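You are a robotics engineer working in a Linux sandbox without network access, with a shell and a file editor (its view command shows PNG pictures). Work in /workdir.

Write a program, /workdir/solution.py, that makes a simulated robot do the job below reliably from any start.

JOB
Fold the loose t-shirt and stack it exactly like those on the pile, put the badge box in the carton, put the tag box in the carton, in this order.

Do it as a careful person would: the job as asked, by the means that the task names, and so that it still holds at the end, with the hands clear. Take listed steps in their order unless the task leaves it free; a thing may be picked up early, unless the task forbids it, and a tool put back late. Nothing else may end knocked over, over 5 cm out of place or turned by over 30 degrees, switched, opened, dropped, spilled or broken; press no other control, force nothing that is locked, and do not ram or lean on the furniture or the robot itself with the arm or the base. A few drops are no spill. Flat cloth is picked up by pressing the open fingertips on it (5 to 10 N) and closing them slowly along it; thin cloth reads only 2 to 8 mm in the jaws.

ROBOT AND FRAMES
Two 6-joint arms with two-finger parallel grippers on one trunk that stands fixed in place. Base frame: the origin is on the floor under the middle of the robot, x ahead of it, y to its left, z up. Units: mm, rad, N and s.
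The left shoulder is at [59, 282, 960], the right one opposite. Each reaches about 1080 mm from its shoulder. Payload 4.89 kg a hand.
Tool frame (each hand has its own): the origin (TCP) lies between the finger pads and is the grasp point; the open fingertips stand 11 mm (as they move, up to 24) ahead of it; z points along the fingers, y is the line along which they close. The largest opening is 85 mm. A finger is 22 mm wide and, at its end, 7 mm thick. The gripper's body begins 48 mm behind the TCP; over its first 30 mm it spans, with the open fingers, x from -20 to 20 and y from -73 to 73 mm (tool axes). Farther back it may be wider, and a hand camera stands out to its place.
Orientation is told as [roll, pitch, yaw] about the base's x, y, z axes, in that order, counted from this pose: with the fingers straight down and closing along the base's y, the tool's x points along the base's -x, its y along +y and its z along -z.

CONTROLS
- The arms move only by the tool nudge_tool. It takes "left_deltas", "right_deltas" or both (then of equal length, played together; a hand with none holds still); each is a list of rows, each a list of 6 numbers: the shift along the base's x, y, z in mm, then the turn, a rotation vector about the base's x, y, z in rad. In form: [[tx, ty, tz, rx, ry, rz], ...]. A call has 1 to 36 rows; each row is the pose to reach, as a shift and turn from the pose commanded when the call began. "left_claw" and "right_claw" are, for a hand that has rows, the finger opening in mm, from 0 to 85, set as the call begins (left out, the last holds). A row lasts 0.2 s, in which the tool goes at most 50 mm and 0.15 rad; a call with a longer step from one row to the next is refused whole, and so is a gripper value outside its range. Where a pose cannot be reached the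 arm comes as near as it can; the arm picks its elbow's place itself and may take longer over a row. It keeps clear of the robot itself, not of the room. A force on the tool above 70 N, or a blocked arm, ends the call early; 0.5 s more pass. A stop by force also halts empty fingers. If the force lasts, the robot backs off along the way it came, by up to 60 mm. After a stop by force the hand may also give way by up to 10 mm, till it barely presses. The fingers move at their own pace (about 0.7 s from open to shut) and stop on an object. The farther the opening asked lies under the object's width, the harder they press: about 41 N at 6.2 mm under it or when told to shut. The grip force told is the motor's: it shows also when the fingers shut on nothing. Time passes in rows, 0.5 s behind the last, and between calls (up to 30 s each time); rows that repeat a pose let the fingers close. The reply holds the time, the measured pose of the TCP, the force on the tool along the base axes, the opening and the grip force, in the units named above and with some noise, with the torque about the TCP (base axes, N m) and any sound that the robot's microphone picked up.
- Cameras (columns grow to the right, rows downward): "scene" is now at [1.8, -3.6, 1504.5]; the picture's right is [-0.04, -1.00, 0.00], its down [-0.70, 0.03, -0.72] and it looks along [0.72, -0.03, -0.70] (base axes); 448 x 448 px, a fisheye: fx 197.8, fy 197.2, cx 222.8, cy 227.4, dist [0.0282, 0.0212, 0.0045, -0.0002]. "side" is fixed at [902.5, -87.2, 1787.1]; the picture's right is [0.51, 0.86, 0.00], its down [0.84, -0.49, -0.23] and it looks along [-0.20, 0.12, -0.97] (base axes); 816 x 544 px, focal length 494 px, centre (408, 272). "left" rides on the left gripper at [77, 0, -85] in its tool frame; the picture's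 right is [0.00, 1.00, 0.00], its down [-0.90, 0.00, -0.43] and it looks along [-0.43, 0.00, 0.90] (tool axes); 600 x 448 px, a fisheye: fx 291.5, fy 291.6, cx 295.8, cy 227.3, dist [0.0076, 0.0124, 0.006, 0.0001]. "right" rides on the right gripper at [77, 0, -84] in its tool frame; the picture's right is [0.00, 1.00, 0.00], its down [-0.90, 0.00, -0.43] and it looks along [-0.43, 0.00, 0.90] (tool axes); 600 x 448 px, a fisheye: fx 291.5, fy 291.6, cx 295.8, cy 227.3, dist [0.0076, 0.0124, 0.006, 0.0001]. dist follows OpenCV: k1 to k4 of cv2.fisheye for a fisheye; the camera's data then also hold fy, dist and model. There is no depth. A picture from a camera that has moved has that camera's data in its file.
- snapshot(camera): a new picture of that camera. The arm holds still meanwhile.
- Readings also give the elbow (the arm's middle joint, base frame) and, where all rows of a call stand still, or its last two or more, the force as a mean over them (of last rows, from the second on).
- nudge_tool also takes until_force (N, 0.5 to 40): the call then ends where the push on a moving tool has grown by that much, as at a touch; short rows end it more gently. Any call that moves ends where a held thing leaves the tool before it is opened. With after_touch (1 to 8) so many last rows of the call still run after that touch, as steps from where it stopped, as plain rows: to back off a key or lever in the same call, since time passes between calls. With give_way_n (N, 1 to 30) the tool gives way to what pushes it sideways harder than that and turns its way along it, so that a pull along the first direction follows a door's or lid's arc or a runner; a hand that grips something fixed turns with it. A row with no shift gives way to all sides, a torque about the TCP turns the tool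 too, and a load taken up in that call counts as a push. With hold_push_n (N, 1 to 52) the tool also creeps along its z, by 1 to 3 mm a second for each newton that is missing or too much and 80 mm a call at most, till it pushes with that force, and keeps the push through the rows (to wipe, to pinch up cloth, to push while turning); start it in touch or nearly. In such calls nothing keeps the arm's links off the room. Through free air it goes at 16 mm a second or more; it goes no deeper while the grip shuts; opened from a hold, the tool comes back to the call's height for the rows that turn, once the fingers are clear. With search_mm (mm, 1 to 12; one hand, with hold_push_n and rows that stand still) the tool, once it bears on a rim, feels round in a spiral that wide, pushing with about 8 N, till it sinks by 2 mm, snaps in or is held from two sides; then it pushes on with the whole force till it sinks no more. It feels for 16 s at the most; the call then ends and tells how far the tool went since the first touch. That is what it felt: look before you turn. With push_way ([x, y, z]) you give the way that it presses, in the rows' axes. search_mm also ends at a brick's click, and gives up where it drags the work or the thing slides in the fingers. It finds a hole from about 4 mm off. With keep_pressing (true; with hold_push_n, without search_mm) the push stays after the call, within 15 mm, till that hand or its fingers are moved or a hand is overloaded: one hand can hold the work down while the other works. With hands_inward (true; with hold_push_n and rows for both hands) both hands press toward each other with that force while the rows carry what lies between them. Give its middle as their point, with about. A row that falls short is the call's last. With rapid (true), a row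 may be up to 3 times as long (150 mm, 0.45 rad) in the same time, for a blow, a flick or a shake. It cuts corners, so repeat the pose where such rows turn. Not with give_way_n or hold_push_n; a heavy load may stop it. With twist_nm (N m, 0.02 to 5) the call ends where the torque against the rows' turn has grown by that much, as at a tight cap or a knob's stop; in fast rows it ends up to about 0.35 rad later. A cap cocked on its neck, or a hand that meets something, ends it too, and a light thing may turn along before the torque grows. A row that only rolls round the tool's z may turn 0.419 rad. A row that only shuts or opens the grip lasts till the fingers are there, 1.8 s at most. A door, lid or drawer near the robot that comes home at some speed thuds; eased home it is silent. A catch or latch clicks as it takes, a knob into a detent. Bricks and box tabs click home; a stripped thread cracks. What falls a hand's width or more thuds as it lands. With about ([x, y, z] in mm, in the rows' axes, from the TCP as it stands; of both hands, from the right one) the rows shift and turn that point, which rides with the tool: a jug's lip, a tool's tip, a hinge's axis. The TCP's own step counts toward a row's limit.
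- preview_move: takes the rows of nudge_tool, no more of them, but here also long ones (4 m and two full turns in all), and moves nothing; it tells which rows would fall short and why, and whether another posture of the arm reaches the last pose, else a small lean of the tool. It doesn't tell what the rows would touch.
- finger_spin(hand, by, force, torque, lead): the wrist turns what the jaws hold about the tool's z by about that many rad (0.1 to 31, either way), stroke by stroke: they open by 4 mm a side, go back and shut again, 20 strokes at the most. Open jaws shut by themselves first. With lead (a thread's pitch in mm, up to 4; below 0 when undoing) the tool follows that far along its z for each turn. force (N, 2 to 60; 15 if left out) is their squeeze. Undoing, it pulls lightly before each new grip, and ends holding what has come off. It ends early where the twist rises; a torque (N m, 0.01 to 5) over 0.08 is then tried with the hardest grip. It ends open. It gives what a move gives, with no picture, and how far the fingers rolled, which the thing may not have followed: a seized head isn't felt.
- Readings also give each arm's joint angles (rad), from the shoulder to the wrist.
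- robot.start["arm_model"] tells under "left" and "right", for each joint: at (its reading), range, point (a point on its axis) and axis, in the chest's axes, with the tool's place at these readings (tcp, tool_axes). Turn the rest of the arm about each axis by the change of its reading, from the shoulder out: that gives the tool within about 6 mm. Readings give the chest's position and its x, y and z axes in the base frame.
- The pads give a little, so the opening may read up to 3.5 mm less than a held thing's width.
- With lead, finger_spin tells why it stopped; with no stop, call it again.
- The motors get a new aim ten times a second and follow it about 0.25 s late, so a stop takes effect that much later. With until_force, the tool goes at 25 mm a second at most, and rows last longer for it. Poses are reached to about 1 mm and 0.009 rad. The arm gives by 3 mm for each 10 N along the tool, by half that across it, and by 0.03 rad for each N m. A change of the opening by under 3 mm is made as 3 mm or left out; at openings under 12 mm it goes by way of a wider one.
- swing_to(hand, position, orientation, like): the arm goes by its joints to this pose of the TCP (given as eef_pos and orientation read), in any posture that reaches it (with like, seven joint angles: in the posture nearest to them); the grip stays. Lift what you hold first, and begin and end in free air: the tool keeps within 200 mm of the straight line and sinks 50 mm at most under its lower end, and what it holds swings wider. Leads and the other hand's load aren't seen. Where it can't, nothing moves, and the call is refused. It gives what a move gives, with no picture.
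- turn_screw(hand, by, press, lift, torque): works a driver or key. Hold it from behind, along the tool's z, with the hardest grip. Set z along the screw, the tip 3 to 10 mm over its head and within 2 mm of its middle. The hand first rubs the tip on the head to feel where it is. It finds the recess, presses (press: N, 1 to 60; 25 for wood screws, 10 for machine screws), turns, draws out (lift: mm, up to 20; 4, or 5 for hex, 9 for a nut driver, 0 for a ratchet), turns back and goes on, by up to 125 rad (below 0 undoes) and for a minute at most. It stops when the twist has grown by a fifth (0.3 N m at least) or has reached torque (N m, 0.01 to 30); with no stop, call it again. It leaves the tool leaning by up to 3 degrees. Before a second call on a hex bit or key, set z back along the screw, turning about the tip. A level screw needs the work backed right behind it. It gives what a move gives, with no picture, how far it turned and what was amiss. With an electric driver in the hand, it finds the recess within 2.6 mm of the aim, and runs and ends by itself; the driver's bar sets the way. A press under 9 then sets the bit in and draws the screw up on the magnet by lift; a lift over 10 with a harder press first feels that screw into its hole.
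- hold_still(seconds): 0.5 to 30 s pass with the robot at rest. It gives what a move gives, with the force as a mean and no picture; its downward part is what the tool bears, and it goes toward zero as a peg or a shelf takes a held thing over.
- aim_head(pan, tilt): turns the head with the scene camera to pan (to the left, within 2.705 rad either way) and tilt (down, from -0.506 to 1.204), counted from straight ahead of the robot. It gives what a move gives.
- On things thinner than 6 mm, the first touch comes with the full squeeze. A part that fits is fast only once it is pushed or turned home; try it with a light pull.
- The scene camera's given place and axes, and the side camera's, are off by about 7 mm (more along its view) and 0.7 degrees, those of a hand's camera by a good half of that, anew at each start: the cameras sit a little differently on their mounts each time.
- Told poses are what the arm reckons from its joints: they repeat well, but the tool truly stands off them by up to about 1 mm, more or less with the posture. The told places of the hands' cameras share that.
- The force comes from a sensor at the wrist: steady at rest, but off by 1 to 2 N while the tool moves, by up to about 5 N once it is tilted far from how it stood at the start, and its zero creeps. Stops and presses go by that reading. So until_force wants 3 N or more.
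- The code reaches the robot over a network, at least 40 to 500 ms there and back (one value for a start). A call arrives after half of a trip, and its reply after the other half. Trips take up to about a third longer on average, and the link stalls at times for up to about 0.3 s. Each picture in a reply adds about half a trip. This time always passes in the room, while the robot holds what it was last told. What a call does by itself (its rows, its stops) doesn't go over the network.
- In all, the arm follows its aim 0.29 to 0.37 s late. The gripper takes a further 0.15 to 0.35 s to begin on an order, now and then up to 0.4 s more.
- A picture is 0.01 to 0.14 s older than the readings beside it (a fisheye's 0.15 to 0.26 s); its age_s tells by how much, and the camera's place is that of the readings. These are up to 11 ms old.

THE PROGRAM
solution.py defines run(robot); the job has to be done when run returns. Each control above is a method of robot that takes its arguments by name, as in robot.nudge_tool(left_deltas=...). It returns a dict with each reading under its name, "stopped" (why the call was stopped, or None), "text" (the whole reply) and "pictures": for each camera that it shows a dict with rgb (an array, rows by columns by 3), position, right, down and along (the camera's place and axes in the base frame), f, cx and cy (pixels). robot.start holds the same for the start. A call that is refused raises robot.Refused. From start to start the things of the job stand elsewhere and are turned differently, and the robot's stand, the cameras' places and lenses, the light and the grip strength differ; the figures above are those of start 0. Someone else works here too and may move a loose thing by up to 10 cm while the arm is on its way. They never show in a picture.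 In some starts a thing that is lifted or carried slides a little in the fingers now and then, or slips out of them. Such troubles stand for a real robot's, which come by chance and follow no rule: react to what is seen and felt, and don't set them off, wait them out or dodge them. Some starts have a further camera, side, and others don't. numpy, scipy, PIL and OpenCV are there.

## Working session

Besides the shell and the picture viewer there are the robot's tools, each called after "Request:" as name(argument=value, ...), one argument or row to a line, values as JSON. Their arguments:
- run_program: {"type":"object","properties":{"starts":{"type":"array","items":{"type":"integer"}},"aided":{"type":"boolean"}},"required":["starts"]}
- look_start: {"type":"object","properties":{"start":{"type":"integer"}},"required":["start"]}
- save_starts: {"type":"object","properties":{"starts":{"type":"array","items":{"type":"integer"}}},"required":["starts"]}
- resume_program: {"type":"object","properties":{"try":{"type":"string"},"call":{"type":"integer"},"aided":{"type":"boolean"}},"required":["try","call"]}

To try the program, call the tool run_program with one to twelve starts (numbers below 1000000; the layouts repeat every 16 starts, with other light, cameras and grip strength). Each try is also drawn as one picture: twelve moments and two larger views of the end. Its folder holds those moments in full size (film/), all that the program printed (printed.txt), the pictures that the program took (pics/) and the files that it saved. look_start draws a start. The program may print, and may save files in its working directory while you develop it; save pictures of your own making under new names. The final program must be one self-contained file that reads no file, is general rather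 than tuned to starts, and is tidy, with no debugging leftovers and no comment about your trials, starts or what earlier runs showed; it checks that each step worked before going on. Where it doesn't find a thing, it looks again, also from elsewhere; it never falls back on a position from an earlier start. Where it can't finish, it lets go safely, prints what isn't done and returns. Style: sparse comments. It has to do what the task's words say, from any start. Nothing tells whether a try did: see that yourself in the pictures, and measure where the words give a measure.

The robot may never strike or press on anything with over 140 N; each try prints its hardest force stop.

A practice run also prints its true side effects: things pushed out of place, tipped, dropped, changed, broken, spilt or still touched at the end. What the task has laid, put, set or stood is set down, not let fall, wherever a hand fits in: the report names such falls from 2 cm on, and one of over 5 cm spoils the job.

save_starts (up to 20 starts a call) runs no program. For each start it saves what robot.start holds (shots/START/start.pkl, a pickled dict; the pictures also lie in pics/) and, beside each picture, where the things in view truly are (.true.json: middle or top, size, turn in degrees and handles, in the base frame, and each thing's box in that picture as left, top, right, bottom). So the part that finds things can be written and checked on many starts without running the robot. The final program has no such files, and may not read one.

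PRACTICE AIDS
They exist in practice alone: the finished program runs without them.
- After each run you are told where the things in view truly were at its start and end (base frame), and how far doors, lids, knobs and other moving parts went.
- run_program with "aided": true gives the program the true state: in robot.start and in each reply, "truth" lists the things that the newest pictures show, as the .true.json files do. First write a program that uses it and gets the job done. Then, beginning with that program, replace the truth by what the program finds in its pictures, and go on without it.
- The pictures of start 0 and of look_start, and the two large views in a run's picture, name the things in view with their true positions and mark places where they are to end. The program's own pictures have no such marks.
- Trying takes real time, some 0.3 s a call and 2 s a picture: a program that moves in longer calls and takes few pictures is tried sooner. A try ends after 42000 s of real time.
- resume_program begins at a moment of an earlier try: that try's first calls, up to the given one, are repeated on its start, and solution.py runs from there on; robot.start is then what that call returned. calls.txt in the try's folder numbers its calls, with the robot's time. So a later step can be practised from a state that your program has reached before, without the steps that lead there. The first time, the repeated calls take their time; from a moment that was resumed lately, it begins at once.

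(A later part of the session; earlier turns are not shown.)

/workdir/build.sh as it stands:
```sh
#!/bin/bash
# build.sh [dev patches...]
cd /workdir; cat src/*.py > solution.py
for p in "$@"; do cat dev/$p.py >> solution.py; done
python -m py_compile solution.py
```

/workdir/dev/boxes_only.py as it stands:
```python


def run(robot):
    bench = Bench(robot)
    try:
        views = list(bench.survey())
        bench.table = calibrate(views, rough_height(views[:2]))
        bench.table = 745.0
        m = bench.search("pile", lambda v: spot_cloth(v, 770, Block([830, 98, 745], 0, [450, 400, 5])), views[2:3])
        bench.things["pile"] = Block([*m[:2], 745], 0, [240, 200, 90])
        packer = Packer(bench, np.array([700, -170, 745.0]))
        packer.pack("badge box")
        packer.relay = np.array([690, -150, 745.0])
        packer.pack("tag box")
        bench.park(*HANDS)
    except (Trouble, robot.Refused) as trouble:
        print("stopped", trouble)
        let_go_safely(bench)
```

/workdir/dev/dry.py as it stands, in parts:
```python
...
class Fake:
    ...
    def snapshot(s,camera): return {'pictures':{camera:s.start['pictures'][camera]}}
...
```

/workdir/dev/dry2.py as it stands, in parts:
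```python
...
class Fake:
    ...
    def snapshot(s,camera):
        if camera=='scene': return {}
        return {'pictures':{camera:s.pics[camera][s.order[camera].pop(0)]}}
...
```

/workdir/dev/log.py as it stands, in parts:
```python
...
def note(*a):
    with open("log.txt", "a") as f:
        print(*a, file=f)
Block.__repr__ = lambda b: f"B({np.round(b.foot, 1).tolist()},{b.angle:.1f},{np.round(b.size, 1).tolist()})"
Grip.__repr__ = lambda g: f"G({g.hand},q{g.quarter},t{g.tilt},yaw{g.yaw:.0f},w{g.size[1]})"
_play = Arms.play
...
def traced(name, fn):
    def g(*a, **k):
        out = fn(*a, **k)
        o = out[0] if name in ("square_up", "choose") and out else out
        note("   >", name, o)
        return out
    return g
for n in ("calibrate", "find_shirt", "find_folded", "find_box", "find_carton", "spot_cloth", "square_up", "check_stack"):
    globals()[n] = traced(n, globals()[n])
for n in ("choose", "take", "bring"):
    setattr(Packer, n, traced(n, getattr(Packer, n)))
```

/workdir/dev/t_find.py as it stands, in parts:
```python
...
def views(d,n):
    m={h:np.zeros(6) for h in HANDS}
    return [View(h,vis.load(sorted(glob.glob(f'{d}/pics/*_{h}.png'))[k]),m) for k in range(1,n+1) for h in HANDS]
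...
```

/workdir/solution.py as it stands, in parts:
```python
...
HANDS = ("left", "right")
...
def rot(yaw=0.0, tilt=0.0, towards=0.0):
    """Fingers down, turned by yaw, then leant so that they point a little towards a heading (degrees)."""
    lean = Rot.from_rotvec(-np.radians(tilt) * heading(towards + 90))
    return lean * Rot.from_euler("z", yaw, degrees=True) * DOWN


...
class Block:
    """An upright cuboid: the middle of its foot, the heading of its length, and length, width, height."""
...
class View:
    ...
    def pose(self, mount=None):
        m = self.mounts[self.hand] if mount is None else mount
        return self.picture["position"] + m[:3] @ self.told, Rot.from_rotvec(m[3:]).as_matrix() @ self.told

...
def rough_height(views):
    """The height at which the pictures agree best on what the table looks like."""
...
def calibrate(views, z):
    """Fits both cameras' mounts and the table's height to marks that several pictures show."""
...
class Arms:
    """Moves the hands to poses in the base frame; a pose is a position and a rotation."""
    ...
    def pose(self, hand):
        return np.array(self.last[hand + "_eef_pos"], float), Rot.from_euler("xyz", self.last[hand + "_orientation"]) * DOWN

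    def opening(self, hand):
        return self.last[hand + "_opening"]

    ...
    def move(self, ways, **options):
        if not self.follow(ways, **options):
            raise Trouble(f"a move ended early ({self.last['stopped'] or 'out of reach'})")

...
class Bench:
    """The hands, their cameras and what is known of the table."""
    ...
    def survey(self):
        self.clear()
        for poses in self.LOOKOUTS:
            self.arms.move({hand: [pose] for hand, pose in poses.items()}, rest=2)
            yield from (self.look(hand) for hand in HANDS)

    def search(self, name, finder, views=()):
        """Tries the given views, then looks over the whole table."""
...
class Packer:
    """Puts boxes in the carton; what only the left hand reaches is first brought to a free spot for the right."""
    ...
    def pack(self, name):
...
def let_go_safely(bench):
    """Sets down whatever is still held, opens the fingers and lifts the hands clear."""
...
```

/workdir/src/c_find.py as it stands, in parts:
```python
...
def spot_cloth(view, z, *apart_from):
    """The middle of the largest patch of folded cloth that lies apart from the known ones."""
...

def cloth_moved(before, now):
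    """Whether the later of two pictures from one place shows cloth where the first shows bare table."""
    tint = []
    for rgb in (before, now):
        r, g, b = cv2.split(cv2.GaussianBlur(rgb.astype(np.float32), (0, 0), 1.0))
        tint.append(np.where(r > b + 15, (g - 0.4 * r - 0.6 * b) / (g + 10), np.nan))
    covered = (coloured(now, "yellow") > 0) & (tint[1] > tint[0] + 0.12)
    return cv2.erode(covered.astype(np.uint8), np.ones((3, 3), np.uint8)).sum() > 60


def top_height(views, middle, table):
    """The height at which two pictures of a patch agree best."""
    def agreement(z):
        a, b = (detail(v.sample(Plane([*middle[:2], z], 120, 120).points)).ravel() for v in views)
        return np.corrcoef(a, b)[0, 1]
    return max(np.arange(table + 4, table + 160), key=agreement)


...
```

View /tmp/m.png

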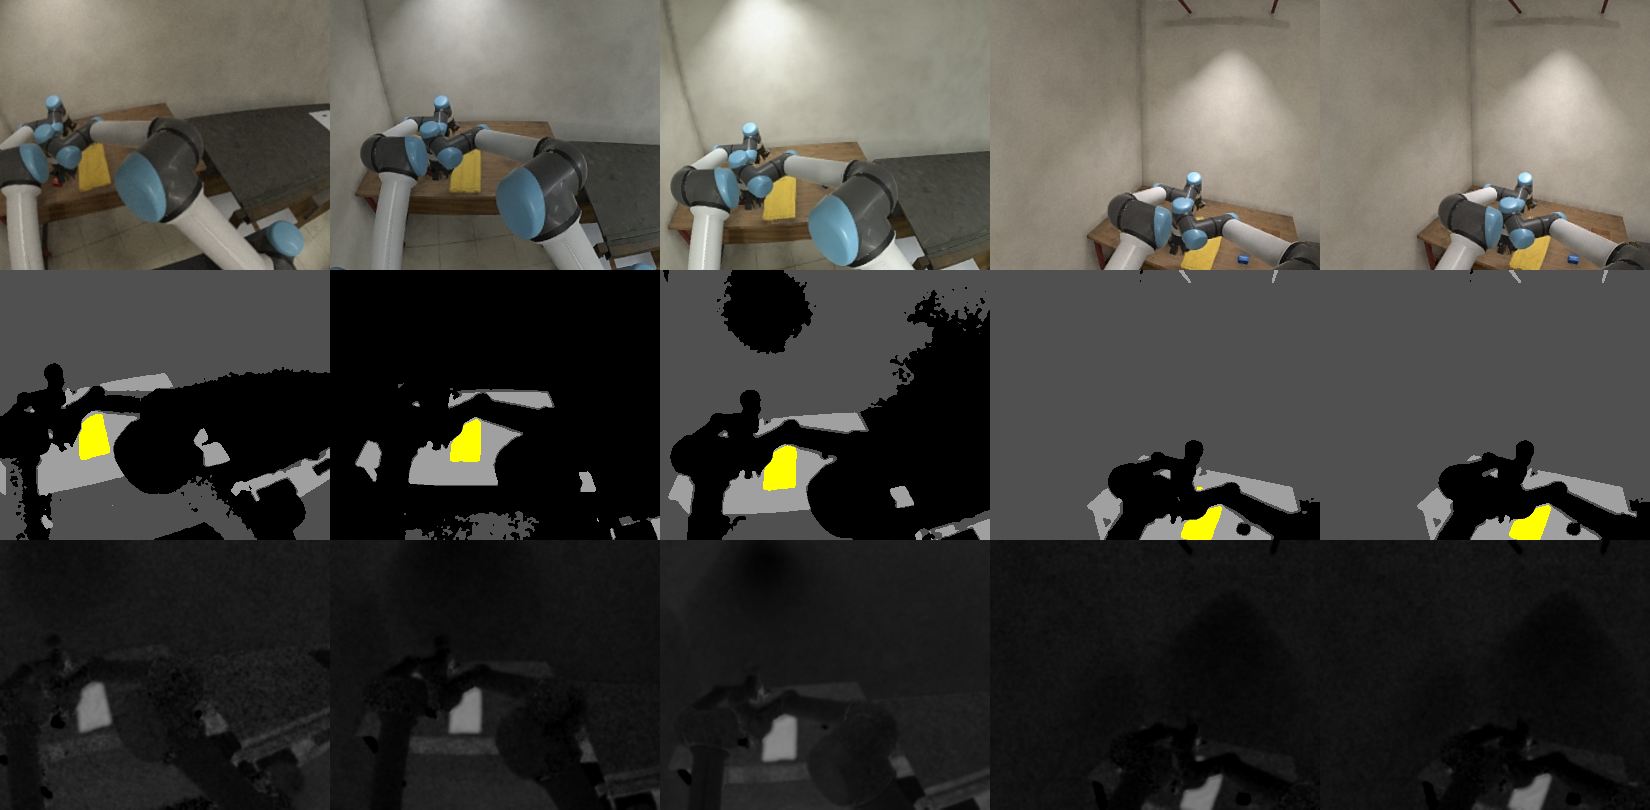

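```bash
cd /workdir && python - <<'EOF'
s=open('src/c_find.py').read()
a=s.index('def cloth_moved'); b=s.index('def top_height')
s=s[:a]+'''def cloth_moved(before, now):
    """Whether two pictures from one place differ in where they show cloth and where bare table."""
    tints = []
    for rgb in (before, now):
        r, g, b = cv2.split(cv2.GaussianBlur(rgb.astype(np.float32), (0, 0), 1.0))
        tints.append(np.where(r > 1.35 * b + 10, (g - 0.4 * r - 0.6 * b) / (g + 10), np.nan))
    changed = np.nan_to_num(np.abs(tints[1] - tints[0])) > 0.15
    return cv2.erode(changed.astype(np.uint8), np.ones((3, 3), np.uint8)).sum() > 30


'''+s[b:]
open('src/c_find.py','w').write(s)
s=open('dev/log.py').read()
s=s.replace('"square_up", "check_stack")','"square_up", "is_square", "carton_stays", "cloth_moved")').replace('("choose", "take", "bring")','("choose", "take", "carry", "set_down")').replace("q{g.quarter}","q{g.kind[1]}")
s=s.replace('o = out[0] if name in ("square_up", "choose") and out else out','o = out[0] if name == "square_up" and out else out')
open('dev/log.py','w').write(s)
open('dev/boxes_only.py','w').write('''

def run(robot):
    bench = Bench(robot)
    try:
        bench.views = views = list(bench.survey())
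        bench.table = calibrate(views, calibrate(views, rough_height(views[:4])))
        bench.table = 745.0
        shirt = Block([835, 98, 745], 0, [450, 340, 8])
        m = bench.search("pile", lambda v: spot_cloth(v, 770, shirt), views[2:3])
        bench.things["pile"] = Block([*m[:2], 745], 0, [240, 200, 90])
        packer = Packer(bench, np.array([690, -150, 745.0]))
        packer.pack("badge box")
        packer.pack("tag box")
        bench.park(*HANDS)
    except (Trouble, robot.Refused) as trouble:
        print("stopped", trouble)
        let_go_safely(bench)
''')
open('dev/watch.py','w').write('''

_stack, _check, _play2 = stack, is_square, Arms.play
def stack(bench, body):
    park = Bench.PARKS["right"]
    Bench.PARKS["right"] = ([560, -170, 900], rot(55, 65, 55))
    def play(self, rows, claws=None, **o):
        ok = _play2(self, rows, claws, **o)
        if self.opening("left") < 15 and self.pose("left")[0][2] > 1000 and self.pose("left")[0][1] < 200:
            keep("hang", bench.look("right"))
        return ok
    Arms.play = play
    try:
        return _stack(bench, body)
    finally:
        Arms.play = _play2; Bench.PARKS["right"] = park
def keep(name, view):
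    import pickle
    o, a = view.pose()
    pickle.dump({**view.picture, "position": o, "right": a[0], "down": a[1], "along": a[2]}, open(name + ".pkl", "wb"))
_look = Bench.look
def look(self, hand):
    v = _look(self, hand)
    f = sys._getframe(1); names = []
    while f: names.append(f.f_code.co_name); f = f.f_back
    if names[0] == "measure_strip": keep("strip", v)
    if "measure_pile" in names: keep("top" if "is_square" in names else "pile", v)
    return v
Bench.look = look
def is_square(bench, pile):
    try:
        return _check(bench, pile)
    finally:
        bench.arms.move({"right": [([720, 150, 850], rot(70, 60, 70))]}, rest=1)
        keep("flank", bench.look("right"))
        note([t for t in bench.robot.snapshot(camera="left").get("truth", []) if t["name"] == "yellow t-shirt"])
        bench.park("right")
''')
EOF
./build.sh log boxes_only; python -m pyflakes solution.py 2>/dev/null | head; cat dev/dry.py | head -60
```

```text
# dry run: kinematic stand-in for the robot, reports reach slack and row limits
import sys,pickle,importlib.util,os,numpy as np
from scipy.spatial.transform import Rotation as Rot
sp=importlib.util.spec_from_file_location('s','/workdir/solution.py'); S=importlib.util.module_from_spec(sp); sp.loader.exec_module(S)
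sys.path.insert(0,'/workdir/dev'); from reach import A as RA
os.chdir('/tmp')
class Fake:
    class Refused(Exception): pass
    def __init__(s,k):
        s.start=pickle.load(open(f'/workdir/shots/{k}/start.pkl','rb')); s.st=dict(s.start); s.n=0
    def nudge_tool(s,**a):
        s.n+=1; s.st=dict(s.st); s.st['stopped']=None
        for h in('left','right'):
            rows=a.get(h+'_deltas')
            if rows is None: continue
            assert len(rows)<=36
            p=np.array(s.st[h+'_eef_pos']); r=Rot.from_euler('xyz',s.st[h+'_orientation']); prev=np.zeros(6); m=1e9
            for w in np.array(rows):
                assert np.linalg.norm(w[:3]-prev[:3])<=50.01 and (Rot.from_rotvec(w[3:])*Rot.from_rotvec(prev[3:]).inv()).magnitude()<=.1501,(s.n,w,prev)
                prev=w; sl=RA.slack(h,p+w[:3],Rot.from_rotvec(w[3:])*r*S.DOWN)
                if sl<m: m=sl; at=p+w[:3]
            if m<8: print('  call',s.n,h,'slack',round(m,1),at.round())
            q=p+prev[:3]
            if 'until_force' in a: q[2]=max(q[2],770)
            s.st[h+'_eef_pos']=q.tolist(); s.st[h+'_orientation']=(Rot.from_rotvec(prev[3:])*r).as_euler('xyz').tolist(); n=len(rows)
        s.st['time_s']+=n*.2+.7
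        return s.st
    def snapshot(s,camera): return {'pictures':{camera:s.start['pictures'][camera]}}
for k in map(int,sys.argv[1:]):
    f=Fake(k); S.run(f); print(k,'calls',f.n,'time',round(f.st['time_s']))
```

Request:
run_program(
  starts=[48,49,50,51,52,53,54,55,56,57,58,59],
  aided=true,
)

```text
start 48: the program ran to its end; ended at 137 s after 75 calls; force stops 0; side effects: none; picture: runs/016_start48/film.png
truly, at the start (base frame, mm): yellow t-shirt middle [841.0, 99.0, 747.0], its own corners (two of the hem, then the upper outer ends) [[610.0, 265.0, 747.0], [610.0, -68.0, 747.0], [956.0, -154.0, 748.0], [956.0, 351.0, 748.0]], the middle of its top edge [1044.0, 99.0, 747.0], 100% lying open; badge box middle [781.0, -135.0, 758.0], turned -101.0 degrees; order carton top [955.0, -259.0, 749.0], turned -74.0 degrees; tag box middle [714.0, 332.0, 758.0], turned -65.0 degrees; folded yellow t-shirt middle [769.0, 498.0, 776.0], turned -104.0 degrees; folded yellow t-shirt middle [767.0, 500.0, 755.0], turned -107.0 degrees
truly, at the end (base frame, mm): yellow t-shirt middle [841.0, 99.0, 747.0], its own corners (two of the hem, then the upper outer ends) [[610.0, 265.0, 747.0], [610.0, -68.0, 747.0], [956.0, -154.0, 748.0], [956.0, 351.0, 748.0]], the middle of its top edge [1044.0, 99.0, 747.0], 100% lying open; badge box middle [989.0, -249.0, 762.0], turned -164.0 degrees; order carton top [956.0, -259.0, 749.0], turned -74.0 degrees; tag box middle [920.0, -268.0, 762.0], turned -164.0 degrees; folded yellow t-shirt middle [769.0, 498.0, 776.0], turned -104.0 degrees; folded yellow t-shirt middle [767.0, 500.0, 755.0], turned -107.0 degrees

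start 49: the program ran to its end; ended at 145 s after 75 calls; force stops 0; side effects: none; picture: runs/016_start49/film.png
truly, at the start (base frame, mm): yellow t-shirt middle [841.0, 99.0, 747.0], its own corners (two of the hem, then the upper outer ends) [[610.0, 265.0, 747.0], [610.0, -68.0, 747.0], [956.0, -154.0, 748.0], [956.0, 351.0, 748.0]], the middle of its top edge [1044.0, 99.0, 747.0], 100% lying open; badge box middle [713.0, -109.0, 758.0], turned -100.0 degrees; order carton top [953.0, -320.0, 749.0], turned -97.0 degrees; tag box middle [694.0, 301.0, 758.0], turned -111.0 degrees
truly, at the end (base frame, mm): yellow t-shirt middle [841.0, 99.0, 747.0], its own corners (two of the hem, then the upper outer ends) [[610.0, 265.0, 747.0], [610.0, -68.0, 747.0], [956.0, -154.0, 748.0], [956.0, 351.0, 748.0]], the middle of its top edge [1044.0, 99.0, 747.0], 100% lying open; badge box middle [989.0, -324.0, 762.0], turned 173.0 degrees; order carton top [953.0, -320.0, 749.0], turned -97.0 degrees; tag box middle [917.0, -314.0, 762.0], turned -8.0 degrees; folded yellow t-shirt middle [912.0, 499.0, 776.0], turned -106.0 degrees; folded yellow t-shirt middle [910.0, 502.0, 755.0], turned -108.0 degrees; carton middle [953.0, -320.0, 767.0], turned -97.0 degrees

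start 50: the program ran to its end; ended at 162 s after 75 calls; force stops 0; side effects: none; picture: runs/016_start50/film.png
truly, at the start (base frame, mm): yellow t-shirt middle [841.0, 99.0, 747.0], its own corners (two of the hem, then the upper outer ends) [[610.0, 265.0, 747.0], [610.0, -68.0, 747.0], [956.0, -154.0, 748.0], [956.0, 351.0, 748.0]], the middle of its top edge [1044.0, 99.0, 747.0], 100% lying open; badge box middle [679.0, -129.0, 758.0], turned -78.0 degrees; order carton top [959.0, -283.0, 749.0], turned -119.0 degrees; tag box middle [778.0, 381.0, 758.0], turned -79.0 degrees
truly, at the end (base frame, mm): yellow t-shirt middle [841.0, 99.0, 747.0], its own corners (two of the hem, then the upper outer ends) [[610.0, 265.0, 747.0], [610.0, -68.0, 747.0], [956.0, -154.0, 748.0], [956.0, 351.0, 748.0]], the middle of its top edge [1044.0, 99.0, 747.0], 100% lying open; badge box middle [986.0, -296.0, 762.0], turned -29.0 degrees; order carton top [960.0, -283.0, 749.0], turned -119.0 degrees; tag box middle [932.0, -266.0, 762.0], turned -119.0 degrees; folded yellow t-shirt middle [964.0, 514.0, 776.0], turned -88.0 degrees

start 51: the program ran to its end; ended at 144 s after 73 calls; force stops 0; side effects: none; picture: runs/016_start51/film.png
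truly, at the start (base frame, mm): yellow t-shirt middle [841.0, 99.0, 747.0], its own corners (two of the hem, then the upper outer ends) [[610.0, 265.0, 747.0], [610.0, -68.0, 747.0], [956.0, -154.0, 748.0], [956.0, 351.0, 748.0]], the middle of its top edge [1044.0, 99.0, 747.0], 100% lying open; badge box middle [742.0, -192.0, 758.0], turned -100.0 degrees; order carton top [882.0, -335.0, 749.0], turned -119.0 degrees; tag box middle [669.0, 331.0, 758.0], turned -75.0 degrees; carton middle [882.0, -335.0, 767.0], turned -119.0 degrees; folded yellow t-shirt middle [881.0, 532.0, 776.0], turned -106.0 degrees; folded yellow t-shirt middle [880.0, 536.0, 755.0], turned -109.0 degrees
truly, at the end (base frame, mm): yellow t-shirt middle [841.0, 99.0, 747.0], its own corners (two of the hem, then the upper outer ends) [[610.0, 265.0, 747.0], [610.0, -68.0, 747.0], [956.0, -154.0, 748.0], [956.0, 351.0, 748.0]], the middle of its top edge [1044.0, 99.0, 747.0], 100% lying open; badge box middle [914.0, -350.0, 762.0], turned 151.0 degrees; order carton top [882.0, -335.0, 749.0], turned -119.0 degrees; tag box middle [852.0, -317.0, 762.0], turned -29.0 degrees; folded yellow t-shirt middle [881.0, 532.0, 776.0], turned -106.0 degrees; folded yellow t-shirt middle [880.0, 536.0, 755.0], turned -109.0 degrees; carton middle [882.0, -335.0, 767.0], turned -119.0 degrees

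start 52: the program ran to its end; ended at 154 s after 75 calls; force stops 0; side effects: none; picture: runs/016_start52/film.png
truly, at the start (base frame, mm): yellow t-shirt middle [841.0, 99.0, 747.0], its own corners (two of the hem, then the upper outer ends) [[610.0, 265.0, 747.0], [610.0, -68.0, 747.0], [956.0, -154.0, 748.0], [956.0, 351.0, 748.0]], the middle of its top edge [1044.0, 99.0, 747.0], 100% lying open; badge box middle [725.0, -143.0, 758.0], turned -99.0 degrees; order carton top [892.0, -336.0, 749.0], turned -60.0 degrees; tag box middle [824.0, 316.0, 758.0], turned -97.0 degrees; carton middle [892.0, -336.0, 767.0], turned -60.0 degrees
truly, at the end (base frame, mm): yellow t-shirt middle [841.0, 99.0, 747.0], its own corners (two of the hem, then the upper outer ends) [[610.0, 265.0, 747.0], [610.0, -68.0, 747.0], [956.0, -154.0, 748.0], [956.0, 351.0, 748.0]], the middle of its top edge [1044.0, 99.0, 747.0], 100% lying open; badge box middle [917.0, -319.0, 762.0], turned -149.0 degrees; order carton top [892.0, -336.0, 749.0], turned -60.0 degrees; tag box middle [861.0, -352.0, 762.0], turned -60.0 degrees; folded yellow t-shirt middle [774.0, 520.0, 776.0], turned -101.0 degrees; folded yellow t-shirt middle [772.0, 519.0, 755.0], turned -103.0 degrees; carton middle [892.0, -336.0, 767.0], turned -60.0 degrees

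start 53: the program ran to its end; ended at 137 s after 75 calls; force stops 0; side effects: none; picture: runs/016_start53/film.png
truly, at the start (base frame, mm): yellow t-shirt middle [841.0, 99.0, 747.0], its own corners (two of the hem, then the upper outer ends) [[610.0, 265.0, 747.0], [610.0, -68.0, 747.0], [956.0, -154.0, 748.0], [956.0, 351.0, 748.0]], the middle of its top edge [1044.0, 99.0, 747.0], 100% lying open; badge box middle [807.0, -151.0, 758.0], turned -84.0 degrees; order carton top [954.0, -313.0, 749.0], turned -110.0 degrees; tag box middle [722.0, 304.0, 758.0], turned -60.0 degrees; folded yellow t-shirt middle [770.0, 505.0, 776.0], turned -69.0 degrees; folded yellow t-shirt middle [768.0, 510.0, 755.0], turned -72.0 degrees
truly, at the end (base frame, mm): yellow t-shirt middle [841.0, 99.0, 747.0], its own corners (two of the hem, then the upper outer ends) [[610.0, 265.0, 747.0], [610.0, -68.0, 747.0], [956.0, -154.0, 748.0], [956.0, 351.0, 748.0]], the middle of its top edge [1044.0, 99.0, 747.0], 100% lying open; badge box middle [983.0, -324.0, 762.0], turned -20.0 degrees; order carton top [954.0, -313.0, 749.0], turned -110.0 degrees; tag box middle [927.0, -305.0, 762.0], turned -109.0 degrees; folded yellow t-shirt middle [770.0, 505.0, 776.0], turned -69.0 degrees; folded yellow t-shirt middle [768.0, 510.0, 755.0], turned -72.0 degrees; carton middle [954.0, -313.0, 767.0], turned -110.0 degrees

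start 54: the program ran to its end; ended at 138 s after 75 calls; force stops 0; side effects: none; picture: runs/016_start54/film.png
truly, at the start (base frame, mm): yellow t-shirt middle [841.0, 99.0, 747.0], its own corners (two of the hem, then the upper outer ends) [[610.0, 265.0, 747.0], [610.0, -68.0, 747.0], [956.0, -154.0, 748.0], [956.0, 351.0, 748.0]], the middle of its top edge [1044.0, 99.0, 747.0], 100% lying open; badge box middle [801.0, -201.0, 758.0], turned -69.0 degrees; order carton top [965.0, -288.0, 749.0], turned -54.0 degrees; tag box middle [846.0, 347.0, 758.0], turned -110.0 degrees
truly, at the end (base frame, mm): yellow t-shirt middle [841.0, 99.0, 747.0], its own corners (two of the hem, then the upper outer ends) [[610.0, 265.0, 747.0], [610.0, -68.0, 747.0], [956.0, -154.0, 748.0], [956.0, 351.0, 748.0]], the middle of its top edge [1044.0, 99.0, 747.0], 100% lying open; badge box middle [989.0, -272.0, 762.0], turned 37.0 degrees; order carton top [965.0, -288.0, 749.0], turned -54.0 degrees; tag box middle [934.0, -311.0, 762.0], turned -143.0 degrees; folded yellow t-shirt middle [800.0, 522.0, 776.0], turned -87.0 degrees; folded yellow t-shirt middle [800.0, 527.0, 755.0], turned -89.0 degrees

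start 55: the program ran to its end; ended at 146 s after 73 calls; force stops 0; side effects: none; picture: runs/016_start55/film.png
truly, at the start (base frame, mm): yellow t-shirt middle [841.0, 99.0, 747.0], its own corners (two of the hem, then the upper outer ends) [[610.0, 265.0, 747.0], [610.0, -68.0, 747.0], [956.0, -154.0, 748.0], [956.0, 351.0, 748.0]], the middle of its top edge [1044.0, 99.0, 747.0], 100% lying open; badge box middle [767.0, -172.0, 758.0], turned -82.0 degrees; order carton top [851.0, -328.0, 749.0], turned -87.0 degrees; tag box middle [780.0, 320.0, 758.0], turned -92.0 degrees; folded yellow t-shirt middle [939.0, 501.0, 776.0], turned -74.0 degrees; folded yellow t-shirt middle [937.0, 510.0, 755.0], turned -77.0 degrees
truly, at the end (base frame, mm): yellow t-shirt middle [841.0, 99.0, 747.0], its own corners (two of the hem, then the upper outer ends) [[610.0, 265.0, 747.0], [610.0, -68.0, 747.0], [956.0, -154.0, 748.0], [956.0, 351.0, 748.0]], the middle of its top edge [1044.0, 99.0, 747.0], 100% lying open; badge box middle [887.0, -325.0, 762.0], turned 4.0 degrees; order carton top [851.0, -328.0, 749.0], turned -87.0 degrees; tag box middle [814.0, -329.0, 762.0], turned -176.0 degrees; carton middle [851.0, -328.0, 767.0], turned -87.0 degrees; folded yellow t-shirt middle [939.0, 501.0, 776.0], turned -74.0 degrees; folded yellow t-shirt middle [937.0, 510.0, 755.0], turned -77.0 degrees

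start 56: the program ran to its end; ended at 136 s after 73 calls; force stops 0; side effects: none; picture: runs/016_start56/film.png
truly, at the start (base frame, mm): yellow t-shirt middle [841.0, 99.0, 747.0], its own corners (two of the hem, then the upper outer ends) [[610.0, 266.0, 747.0], [610.0, -67.0, 747.0], [956.0, -153.0, 748.0], [956.0, 351.0, 748.0]], the middle of its top edge [1044.0, 99.0, 747.0], 100% lying open; badge box middle [857.0, -179.0, 758.0], turned -94.0 degrees; order carton top [913.0, -331.0, 749.0], turned -85.0 degrees; tag box middle [747.0, 312.0, 758.0], turned -125.0 degrees
truly, at the end (base frame, mm): yellow t-shirt middle [841.0, 99.0, 747.0], its own corners (two of the hem, then the upper outer ends) [[610.0, 266.0, 747.0], [610.0, -67.0, 747.0], [956.0, -153.0, 748.0], [956.0, 351.0, 748.0]], the middle of its top edge [1044.0, 99.0, 747.0], 100% lying open; badge box middle [948.0, -327.0, 762.0], turned -175.0 degrees; order carton top [913.0, -331.0, 749.0], turned -85.0 degrees; tag box middle [876.0, -334.0, 762.0], turned -176.0 degrees; carton middle [913.0, -331.0, 767.0], turned -85.0 degrees; folded yellow t-shirt middle [971.0, 482.0, 776.0], turned -111.0 degrees

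start 57: the program ran to its end; ended at 147 s after 75 calls; force stops 0; side effects: none; picture: runs/016_start57/film.png
truly, at the start (base frame, mm): yellow t-shirt middle [841.0, 99.0, 747.0], its own corners (two of the hem, then the upper outer ends) [[610.0, 266.0, 747.0], [610.0, -67.0, 747.0], [956.0, -153.0, 748.0], [956.0, 351.0, 748.0]], the middle of its top edge [1044.0, 99.0, 747.0], 100% lying open; badge box middle [773.0, -164.0, 758.0], turned -74.0 degrees; order carton top [961.0, -298.0, 749.0], turned -88.0 degrees; tag box middle [755.0, 325.0, 758.0], turned -89.0 degrees
truly, at the end (base frame, mm): yellow t-shirt middle [841.0, 99.0, 747.0], its own corners (two of the hem, then the upper outer ends) [[610.0, 266.0, 747.0], [610.0, -67.0, 747.0], [956.0, -153.0, 748.0], [956.0, 351.0, 748.0]], the middle of its top edge [1044.0, 99.0, 747.0], 100% lying open; badge box middle [997.0, -296.0, 762.0], turned 2.0 degrees; order carton top [961.0, -298.0, 749.0], turned -88.0 degrees; tag box middle [925.0, -299.0, 762.0], turned -178.0 degrees; folded yellow t-shirt middle [878.0, 503.0, 776.0], turned -105.0 degrees; folded yellow t-shirt middle [876.0, 506.0, 755.0], turned -108.0 degrees

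start 58: the program ran to its end; ended at 153 s after 75 calls; force stops 0; side effects: none; picture: runs/016_start58/film.png
truly, at the start (base frame, mm): yellow t-shirt middle [841.0, 99.0, 747.0], its own corners (two of the hem, then the upper outer ends) [[610.0, 265.0, 747.0], [610.0, -68.0, 747.0], [956.0, -154.0, 748.0], [956.0, 351.0, 748.0]], the middle of its top edge [1044.0, 99.0, 747.0], 100% lying open; badge box middle [853.0, -163.0, 758.0], turned -106.0 degrees; order carton top [958.0, -293.0, 749.0], turned -92.0 degrees; tag box middle [736.0, 347.0, 758.0], turned -58.0 degrees
truly, at the end (base frame, mm): yellow t-shirt middle [841.0, 99.0, 747.0], its own corners (two of the hem, then the upper outer ends) [[610.0, 265.0, 747.0], [610.0, -68.0, 747.0], [956.0, -154.0, 748.0], [956.0, 351.0, 748.0]], the middle of its top edge [1044.0, 99.0, 747.0], 100% lying open; badge box middle [995.0, -293.0, 762.0], turned 178.0 degrees; order carton top [959.0, -293.0, 749.0], turned -92.0 degrees; tag box middle [922.0, -291.0, 762.0], turned 178.0 degrees; folded yellow t-shirt middle [887.0, 528.0, 776.0], turned -98.0 degrees; folded yellow t-shirt middle [885.0, 525.0, 755.0], turned -101.0 degrees

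start 59: the program ran to its end; ended at 165 s after 75 calls; force stops 0; side effects: none; picture: runs/016_start59/film.png
truly, at the start (base frame, mm): yellow t-shirt middle [841.0, 99.0, 747.0], its own corners (two of the hem, then the upper outer ends) [[610.0, 265.0, 747.0], [610.0, -68.0, 747.0], [956.0, -154.0, 748.0], [956.0, 351.0, 748.0]], the middle of its top edge [1044.0, 99.0, 747.0], 100% lying open; badge box middle [761.0, -112.0, 758.0], turned -86.0 degrees; order carton top [946.0, -258.0, 749.0], turned -93.0 degrees; tag box middle [710.0, 345.0, 758.0], turned -109.0 degrees; folded yellow t-shirt middle [816.0, 511.0, 776.0], turned -85.0 degrees; folded yellow t-shirt middle [816.0, 517.0, 755.0], turned -88.0 degrees; carton middle [946.0, -258.0, 767.0], turned -93.0 degrees
truly, at the end (base frame, mm): yellow t-shirt middle [841.0, 99.0, 747.0], its own corners (two of the hem, then the upper outer ends) [[610.0, 265.0, 747.0], [610.0, -68.0, 747.0], [956.0, -154.0, 748.0], [956.0, 351.0, 748.0]], the middle of its top edge [1044.0, 99.0, 747.0], 100% lying open; badge box middle [977.0, -258.0, 762.0], turned -3.0 degrees; order carton top [946.0, -258.0, 749.0], turned -93.0 degrees; tag box middle [911.0, -255.0, 762.0], turned 177.0 degrees; folded yellow t-shirt middle [816.0, 511.0, 776.0], turned -85.0 degrees; folded yellow t-shirt middle [816.0, 517.0, 755.0], turned -88.0 degrees
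```

```bash
cd /workdir && cut -c1-140 runs/016_start59/log.txt | sed -n 4,200p | grep -v "set_claws\|park" | head -75; grep -h "carton_stays" runs/016*/log.txt | sort | uniq -c
```

```text
   > calibrate 746.2537451922224
   > calibrate 744.0614701689419
   > spot_cloth [810.63934326 510.96728516 770.        ]
   > find_carton B([944.0, -257.3, 745.0],-2.5,[170.0, 130.0, 45.0])
[  26.6   108] look_down  r:[979.4, -257.3, 964.8] F[-0.3, -0.1, -0.5] o85.2 g0.0  
   > find_carton B([944.1, -255.8, 745.0],-2.9,[170.0, 130.0, 45.0])
   > find_box None
   > find_box None
   > find_box None
[  31.9   125] survey     l:[699.5, 229.9, 1129.8] F[-0.6, 0.5, 0.5] o85.2 g0.0 r:[699.8, -59.8, 1130.0] F[-0.1, 0.2, 0.0] o85.2 g0.0  
   > find_box B([761.6, -111.1, 745.0],93.2,[52.0, 38.0, 26.0])
   > choose (G(right,q2,t12,yaw-87,w38.0), True)
[  39.7   151] take       r:[762.2, -110.9, 863.9] F[0.0, 0.6, 1.3] o62.4 g0.0  
   > find_box B([760.6, -110.7, 745.0],94.1,[52.0, 38.0, 26.0])
[  42.4   162] take       r:[761.2, -110.9, 808.3] F[0.4, 0.5, 1.6] o62.4 g0.1  
   > find_box B([761.1, -109.6, 745.0],93.7,[52.0, 38.0, 26.0])
[  44.5   171] take       r:[761.2, -109.3, 808.4] F[0.4, 0.6, 1.0] o61.9 g0.0  
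[  47.0   179] touch_down r:[761.3, -109.5, 774.3] F[0.2, 0.5, 1.0] o61.9 g0.1  
   > take True
[  54.0   210] carry      r:[944.2, -255.7, 834.1] F[-0.3, 0.7, -0.4] o37.6 g12.1  
   > carry 60
   > find_box B([940.4, -255.2, 805.0],176.9,[52.0, 38.0, 26.0])
   > carton_stays True
[  58.9   233] carry      r:[974.0, -256.6, 833.9] F[-0.8, 0.3, -1.3] o37.6 g12.2  
   > carry 60
[  62.6   249] touch_down r:[975.0, -256.6, 778.2] F[-0.6, 0.4, 0.2] o37.6 g12.0 ! stopped in row 14 (right hand): the force on the tool cha
   > set_down True
[  66.0   263] rise       r:[974.0, -256.9, 864.5] F[-0.5, 0.2, -1.1] o54.0 g0.0  
[  71.7   282] rise       r:[974.2, -256.8, 915.0] F[-0.2, 0.0, -1.1] o84.8 g0.1  
[  73.6   286] look_down  r:[978.8, -256.6, 964.9] F[-0.5, 0.0, -1.5] o84.8 g0.1  
   > find_carton B([944.8, -255.8, 745.0],-3.2,[170.0, 130.0, 45.0])
   > find_box B([978.6, -256.7, 745.0],-3.6,[52.0, 38.0, 26.0])
   > find_box None
   > find_box B([978.6, -256.7, 745.0],-3.6,[52.0, 38.0, 26.0])
[  78.9   305] look_down  r:[978.8, -256.6, 964.9] F[-0.5, 0.1, -1.7] o84.8 g0.0  
   > find_carton B([944.6, -255.9, 745.0],-3.4,[170.0, 130.0, 45.0])
   > find_box B([978.6, -256.7, 745.0],-3.6,[52.0, 38.0, 26.0])
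   > find_box None
   > find_box None
[  84.2   324] survey     l:[699.6, 230.2, 1129.5] F[-0.1, 0.3, 0.8] o85.2 g0.1 r:[698.8, -60.6, 1129.6] F[-0.2, 0.1, -0.2] o84.8 g0.1  
   > find_box B([710.9, 343.0, 745.0],73.5,[52.0, 38.0, 26.0])
   > choose (G(left,q0,t0,yaw74,w38.0), False)
[  91.1   346] take       l:[710.2, 343.2, 863.6] F[0.1, 0.2, 1.1] o62.4 g0.0  
   > find_box B([707.5, 341.1, 745.0],72.5,[52.0, 38.0, 26.0])
[  93.7   355] take       l:[707.3, 341.1, 807.8] F[0.9, -0.1, 0.7] o62.4 g0.1  
   > find_box B([707.2, 340.1, 745.0],72.5,[52.0, 38.0, 26.0])
[  95.8   363] take       l:[706.4, 340.2, 808.0] F[0.1, -0.1, 0.0] o62.4 g0.1  
[  98.3   370] touch_down l:[707.0, 340.3, 773.8] F[0.5, -0.5, 0.1] o62.4 g0.0  
   > take True
[ 107.4   407] carry      l:[689.8, -149.7, 793.7] F[0.6, 0.1, 0.0] o37.6 g12.2  
   > carry 20
[ 109.7   418] touch_down l:[689.7, -149.6, 774.0] F[0.5, -1.0, 0.8] o37.6 g12.3 ! stopped in row 6 (left hand): the force on the tool chang
   > set_down True
[ 113.3   428] rise       l:[690.0, -149.8, 865.1] F[0.2, -0.5, -0.1] o54.0 g0.0  
   > find_box B([692.4, -149.4, 745.0],0.5,[52.0, 38.0, 26.0])
   > choose (G(right,q0,t0,yaw0,w38.0), True)
[ 118.4   442] rise       l:[689.7, -150.1, 914.7] F[0.4, 0.3, 0.1] o84.8 g0.1  
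[ 125.7   455] take       r:[690.9, -149.3, 864.0] F[0.3, 0.1, 0.0] o61.9 g0.0  
   > find_box B([693.5, -148.8, 745.0],-1.6,[52.0, 38.0, 26.0])
[ 128.3   464] take       r:[692.3, -149.6, 807.9] F[0.0, 0.0, 0.7] o61.9 g0.1  
   > find_box B([692.7, -148.6, 745.0],-1.4,[52.0, 38.0, 26.0])
[ 130.3   469] take       r:[692.3, -149.6, 808.0] F[0.2, 0.0, 0.5] o61.9 g0.1  
[ 132.9   474] touch_down r:[692.1, -148.6, 773.9] F[0.4, 0.7, 0.6] o61.9 g0.0  
   > take True
[ 139.8   494] carry      r:[943.6, -256.6, 834.2] F[-0.4, 0.3, 0.1] o37.6 g10.2  
   > carry 60
   > find_box B([943.1, -256.1, 805.0],176.6,[52.0, 38.0, 26.0])
   > carton_stays True
[ 144.8   509] carry      r:[907.7, -254.2, 834.1] F[1.1, 0.2, 0.2] o37.6 g10.7  
   > carry 60
[ 148.6   519] touch_down r:[907.9, -254.2, 777.7] F[0.4, -0.1, 1.1] o37.6 g11.0 ! stopped in row 14 (right hand): the force on the tool cha
   > set_down True
[ 152.0   526] rise       r:[907.9, -254.1, 864.8] F[1.1, 0.8, -0.3] o54.0 g0.0  
[ 157.6   542] rise       r:[907.9, -253.9, 914.9] F[0.3, 0.3, -0.2] o84.8 g0.1  
[ 159.5   548] look_down  r:[979.1, -255.6, 964.9] F[-0.4, 0.4, -1.2] o84.8 g0.0  
     24    > carton_stays True
```

```bash
cd /workdir && ./build.sh log && sed -i "s/if camera=='scene': return {}/if camera=='scene': return {'pictures':{'scene':s.start['pictures']['scene']}}/" dev/dry2.py && python dev/dry2.py 8 2>&1 | tail -8; cut -c1-150 /tmp/log.txt | head -50; cat res4.sh res3.py; cat res2.py
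```

```text
stopped: the shirt does not lie on the pile; not done: fold and stack the t-shirt, put the badge box in the carton, put the tag box in the carton
[   2.5     0] survey     l:[700.0, 230.0, 1130.0] F[0.0, 0.0, 0.0] o85.0 g0.1 r:[700.0, -60.0, 1130.0] F[0.0, 0.0, 0.0] o85.0 g0.0  
[   5.0     0] survey     l:[830.0, 500.0, 1060.0] F[0.0, 0.0, 0.0] o85.0 g0.1 r:[830.0, -270.0, 1050.0] F[0.0, 0.0, 0.0] o85.0 g0.0  
[   8.5     0] survey     l:[800.0, 300.0, 1060.0] F[0.0, 0.0, 0.0] o85.0 g0.1 r:[800.0, -100.0, 1060.0] F[0.0, 0.0, 0.0] o85.0 g0.0  
   > calibrate 745.8440219156363
   > calibrate 745.4868287504243
   > square_up B([832.6, 100.0, 745.5],0.0,[445.0, 333.0, 0.0])
   > find_shirt (B([832.6, 100.0, 745.5],0.0,[445.0, 333.0, 0.0]), np.int64(257), np.int64(200))
   > square_up B([832.4, 99.4, 745.5],-0.4,[442.0, 330.0, 0.0])
   > find_shirt (B([832.4, 99.4, 745.5],-0.4,[442.0, 330.0, 0.0]), np.int64(255), np.int64(200))
[  12.0     5] pinch      l:[1007.7, 185.0, 783.5] F[0.0, 0.0, 0.0] o40.0 g0.1 r:[636.0, 177.4, 783.5] F[0.0, 0.0, 0.0] o40.0 g0.0  
   > cloth_moved False
[  14.3     5] touch_down l:[1007.7, 185.0, 770.0] F[0.0, 0.0, 0.0] o40.0 g0.1 ! touch
[  16.6     5] touch_down r:[636.0, 177.4, 770.0] F[0.0, 0.0, 0.0] o40.0 g0.0 ! touch
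[  17.7     5] set_claws  l:[1007.7, 185.0, 770.0] F[0.0, 0.0, 0.0] o4 g0.1 r:[636.0, 177.4, 770.0] F[0.0, 0.0, 0.0] o4 g0.0  
[  23.2     5] fold_sides l:[1003.3, 8.7, 945.4] F[0.0, 0.0, 0.0] o4 g0.1 r:[631.6, 24.0, 922.5] F[0.0, 0.0, 0.0] o4 g0.0  
[  26.5     5] fold_sides l:[1003.7, 185.1, 780.0] F[0.0, 0.0, 0.0] o4 g0.1 r:[632.0, 177.5, 780.0] F[0.0, 0.0, 0.0] o4 g0.0  
[  28.8     5] fold_sides l:[1003.8, 218.1, 844.0] F[0.0, 0.0, 0.0] o20.0 g0.1 r:[632.1, 210.5, 844.0] F[0.0, 0.0, 0.0] o20.0 g0.0  
[  32.3     5] fold_sides l:[802.5, 111.7, 999.0] F[0.0, 0.0, 0.0] o85.0 g0.1 r:[620.0, -380.0, 1050.0] F[0.0, 0.0, 0.0] o85.0 g0.0  
[  33.2     5] park       r:[620.0, -380.0, 1050.0] F[0.0, 0.0, 0.0] o85.0 g0.0  
[  34.5     5] measure_st l:[802.5, 111.7, 999.0] F[0.0, 0.0, 0.0] o85.0 g0.1  
   > spot_cloth [825.5982666  106.44610596 750.        ]
   > square_up B([825.1, 108.0, 750.0],-0.2,[441.0, 167.0, 0.0])
   > spot_cloth [969.36987305 489.01367188 769.        ]
[  37.2     5] look_down  l:[839.4, 454.0, 1034.0] F[0.0, 0.0, 0.0] o85.0 g0.1  
[  38.9     5] look_down  l:[969.4, 454.0, 1034.0] F[0.0, 0.0, 0.0] o85.0 g0.1  
   > square_up B([965.1, 487.6, 769.0],339.9,[232.0, 180.5, 0.0])
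   > find_folded B([965.1, 487.6, 744.0],-20.1,[232.0, 180.5, 33.0])
[  41.4     5] stack      l:[810.1, 108.1, 944.0] F[0.0, 0.0, 0.0] o85.0 g0.1  
[  43.1     5] pinch      l:[810.1, 108.1, 782.0] F[0.0, 0.0, 0.0] o70.0 g0.1  
   > cloth_moved False
[  45.4     5] touch_down l:[810.1, 108.1, 770.0] F[0.0, 0.0, 0.0] o70.0 g0.1 ! touch
[  46.5     5] set_claws  l:[810.1, 108.1, 770.0] F[0.0, 0.0, 0.0] o4 g0.1  
[  47.4     5] set_claws  l:[810.1, 108.1, 770.0] F[0.0, 0.0, 0.0] o70.0 g0.1  
[  48.9     5] pinch      l:[810.1, 108.1, 782.0] F[0.0, 0.0, 0.0] o70.0 g0.1  
[  51.2     5] touch_down l:[810.1, 108.1, 770.0] F[0.0, 0.0, 0.0] o70.0 g0.1 ! touch
[  52.3     5] set_claws  l:[810.1, 108.1, 770.0] F[0.0, 0.0, 0.0] o4 g0.1  
[  53.2     5] set_claws  l:[810.1, 108.1, 770.0] F[0.0, 0.0, 0.0] o70.0 g0.1  
[  54.7     5] pinch      l:[810.1, 108.1, 782.0] F[0.0, 0.0, 0.0] o70.0 g0.1  
[  57.0     5] touch_down l:[810.1, 108.1, 770.0] F[0.0, 0.0, 0.0] o70.0 g0.1 ! touch
[  58.1     5] set_claws  l:[810.1, 108.1, 770.0] F[0.0, 0.0, 0.0] o4 g0.1  
[  61.0     5] stack      l:[810.1, 108.1, 1041.5] F[0.0, 0.0, 0.0] o4 g0.1  
[  64.7     5] stack      l:[1086.0, 445.5, 1036.5] F[0.0, 0.0, 0.0] o4 g0.1  
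[  68.8     5] stack      l:[865.6, 523.9, 817.0] F[0.0, 0.0, 0.0] o4 g0.1  
[  71.7     5] stack      l:[818.6, 541.1, 967.0] F[0.0, 0.0, 0.0] o25.0 g0.1  
[  72.6     5] set_claws  l:[818.6, 541.1, 967.0] F[0.0, 0.0, 0.0] o85.0 g0.1  
[  75.1     5] look_down  l:[835.1, 452.6, 1034.0] F[0.0, 0.0, 0.0] o85.0 g0.1  
[  76.8     5] look_down  l:[965.1, 452.6, 1034.0] F[0.0, 0.0, 0.0] o85.0 g0.1  
   > square_up B([964.9, 487.6, 769.0],339.9,[232.0, 180.0, 0.0])
   > find_folded B([964.9, 487.6, 744.0],-20.1,[232.0, 180.0, 33.0])
[  77.9     6] set_claws  l:[965.1, 452.6, 1034.0] F[0.0, 0.0, 0.0] o85.0 g0.1 r:[620.0, -380.0, 1050.0] F[0.0, 0.0, 0.0] o85.0 g0.0  
#!/bin/bash
cd /workdir; date; python res3.py $1; python res2.py $1
for d in $(ls -d runs/$1_start* | sort -t t -k3 -n); do echo $d $(grep -A30 STRIP $d/log.txt | grep -E "square_up" | head -1 | cut -c16-) $(grep -A29 STRIP $d/log.txt | grep -oE " o[0-9]\.[0-9]" | head -4) $(cat $d/printed.txt); done
# numbers from the truth notes
import sys,glob,re,ast,numpy as np
from res import PILES
PILES[15]=(827,526,-71)
for d in sorted(glob.glob(f'runs/{sys.argv[1]}_start*'),key=lambda d:int(d.split('start')[1])):
    k=int(d.split('start')[1]); px,py,yaw=PILES[k%16]; a=np.radians(yaw+90); R=np.array([[np.cos(a),np.sin(a)],[-np.sin(a),np.cos(a)]])
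    L=[l for l in open(d+'/log.txt') if 'yellow t-shirt' in l]
    out=[]
    for l in L:
        t=ast.literal_eval(l[l.index('['):])[0]
        if l.startswith('STRIP'): out.append(f"strip top {t['top_z']:.0f}")
        else:
            f=lambda p:np.rint((np.array(p)[...,:2]-[px,py])@R.T).astype(int).tolist()
            c=sorted(f(t['corners']),key=lambda p:(p[0]<0,p[1]<0))
            out.append(f"top {t['top_z']:.0f} c{f(t['centre'])} z{t['centre'][2]:.0f} corners{c} neck{f(t['neck'])} hem{f(t['own_corners'][:2])} sl{f(t['own_corners'][2:])} open {t['lies_open']}".replace(', ',','))
    print(k,*out)
# res2.py RUN : strip, final top view with the pile's true box, flank and hang view for each start
import sys,glob,pickle,os
from res import *
PILES[15]=(827,526,-71)
cols=[]
for d in sorted(glob.glob(f'runs/{sys.argv[1]}_start*'),key=lambda d:int(d.split('start')[1])):
    k=int(d.split('start')[1]); px,py,yaw=PILES[k%16]
    def get(n,f,shape):
        p=f'{d}/{n}.pkl'
        return f(pickle.load(open(p,'rb'))) if os.path.exists(p) else np.zeros((*shape,3),np.uint8)
    W=322
    a=get('top',lambda p:box(frame(p,(px,py),yaw+90,808),229,189),(368,W)); cv2.putText(a,str(k),(5,20),0,0.7,(255,255,255),2)
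    cols.append(np.vstack([get('strip',lambda p:frame(p,(830,110),0,752,L=480),(552,W)),a,get('flank',lambda p:around(p,(px,py,790),160,(W,170)),(170,W)),get('hang',lambda p:around(p,(812,110,920),160,(W,W)),(W,W))]))
save('/tmp/a.png',np.hstack(cols))
```

```bash
cd /workdir && ./build.sh log watch && cat > res4.sh <<'EOF'
#!/bin/bash
cd /workdir; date; python res3.py $1; python res2.py $1
for d in $(ls -d runs/$1_start* | sort -t t -k3 -n); do echo $d $(grep -A4 measure_st $d/log.txt | grep -E "square_up" | head -1 | cut -c16-) $(grep set_claws $d/log.txt | grep -oE " o[0-9]\.[0-9]" | head -5) moved $(grep -c "cloth_moved True" $d/log.txt) $(grep is_square $d/log.txt | grep '>') $(cat $d/printed.txt); done
EOF
sed -i 's/k=int(d.split(.start.)\[1\]); px,py,yaw=PILES\[k%16\]/&/' res2.py
```

```text
(no output)
```

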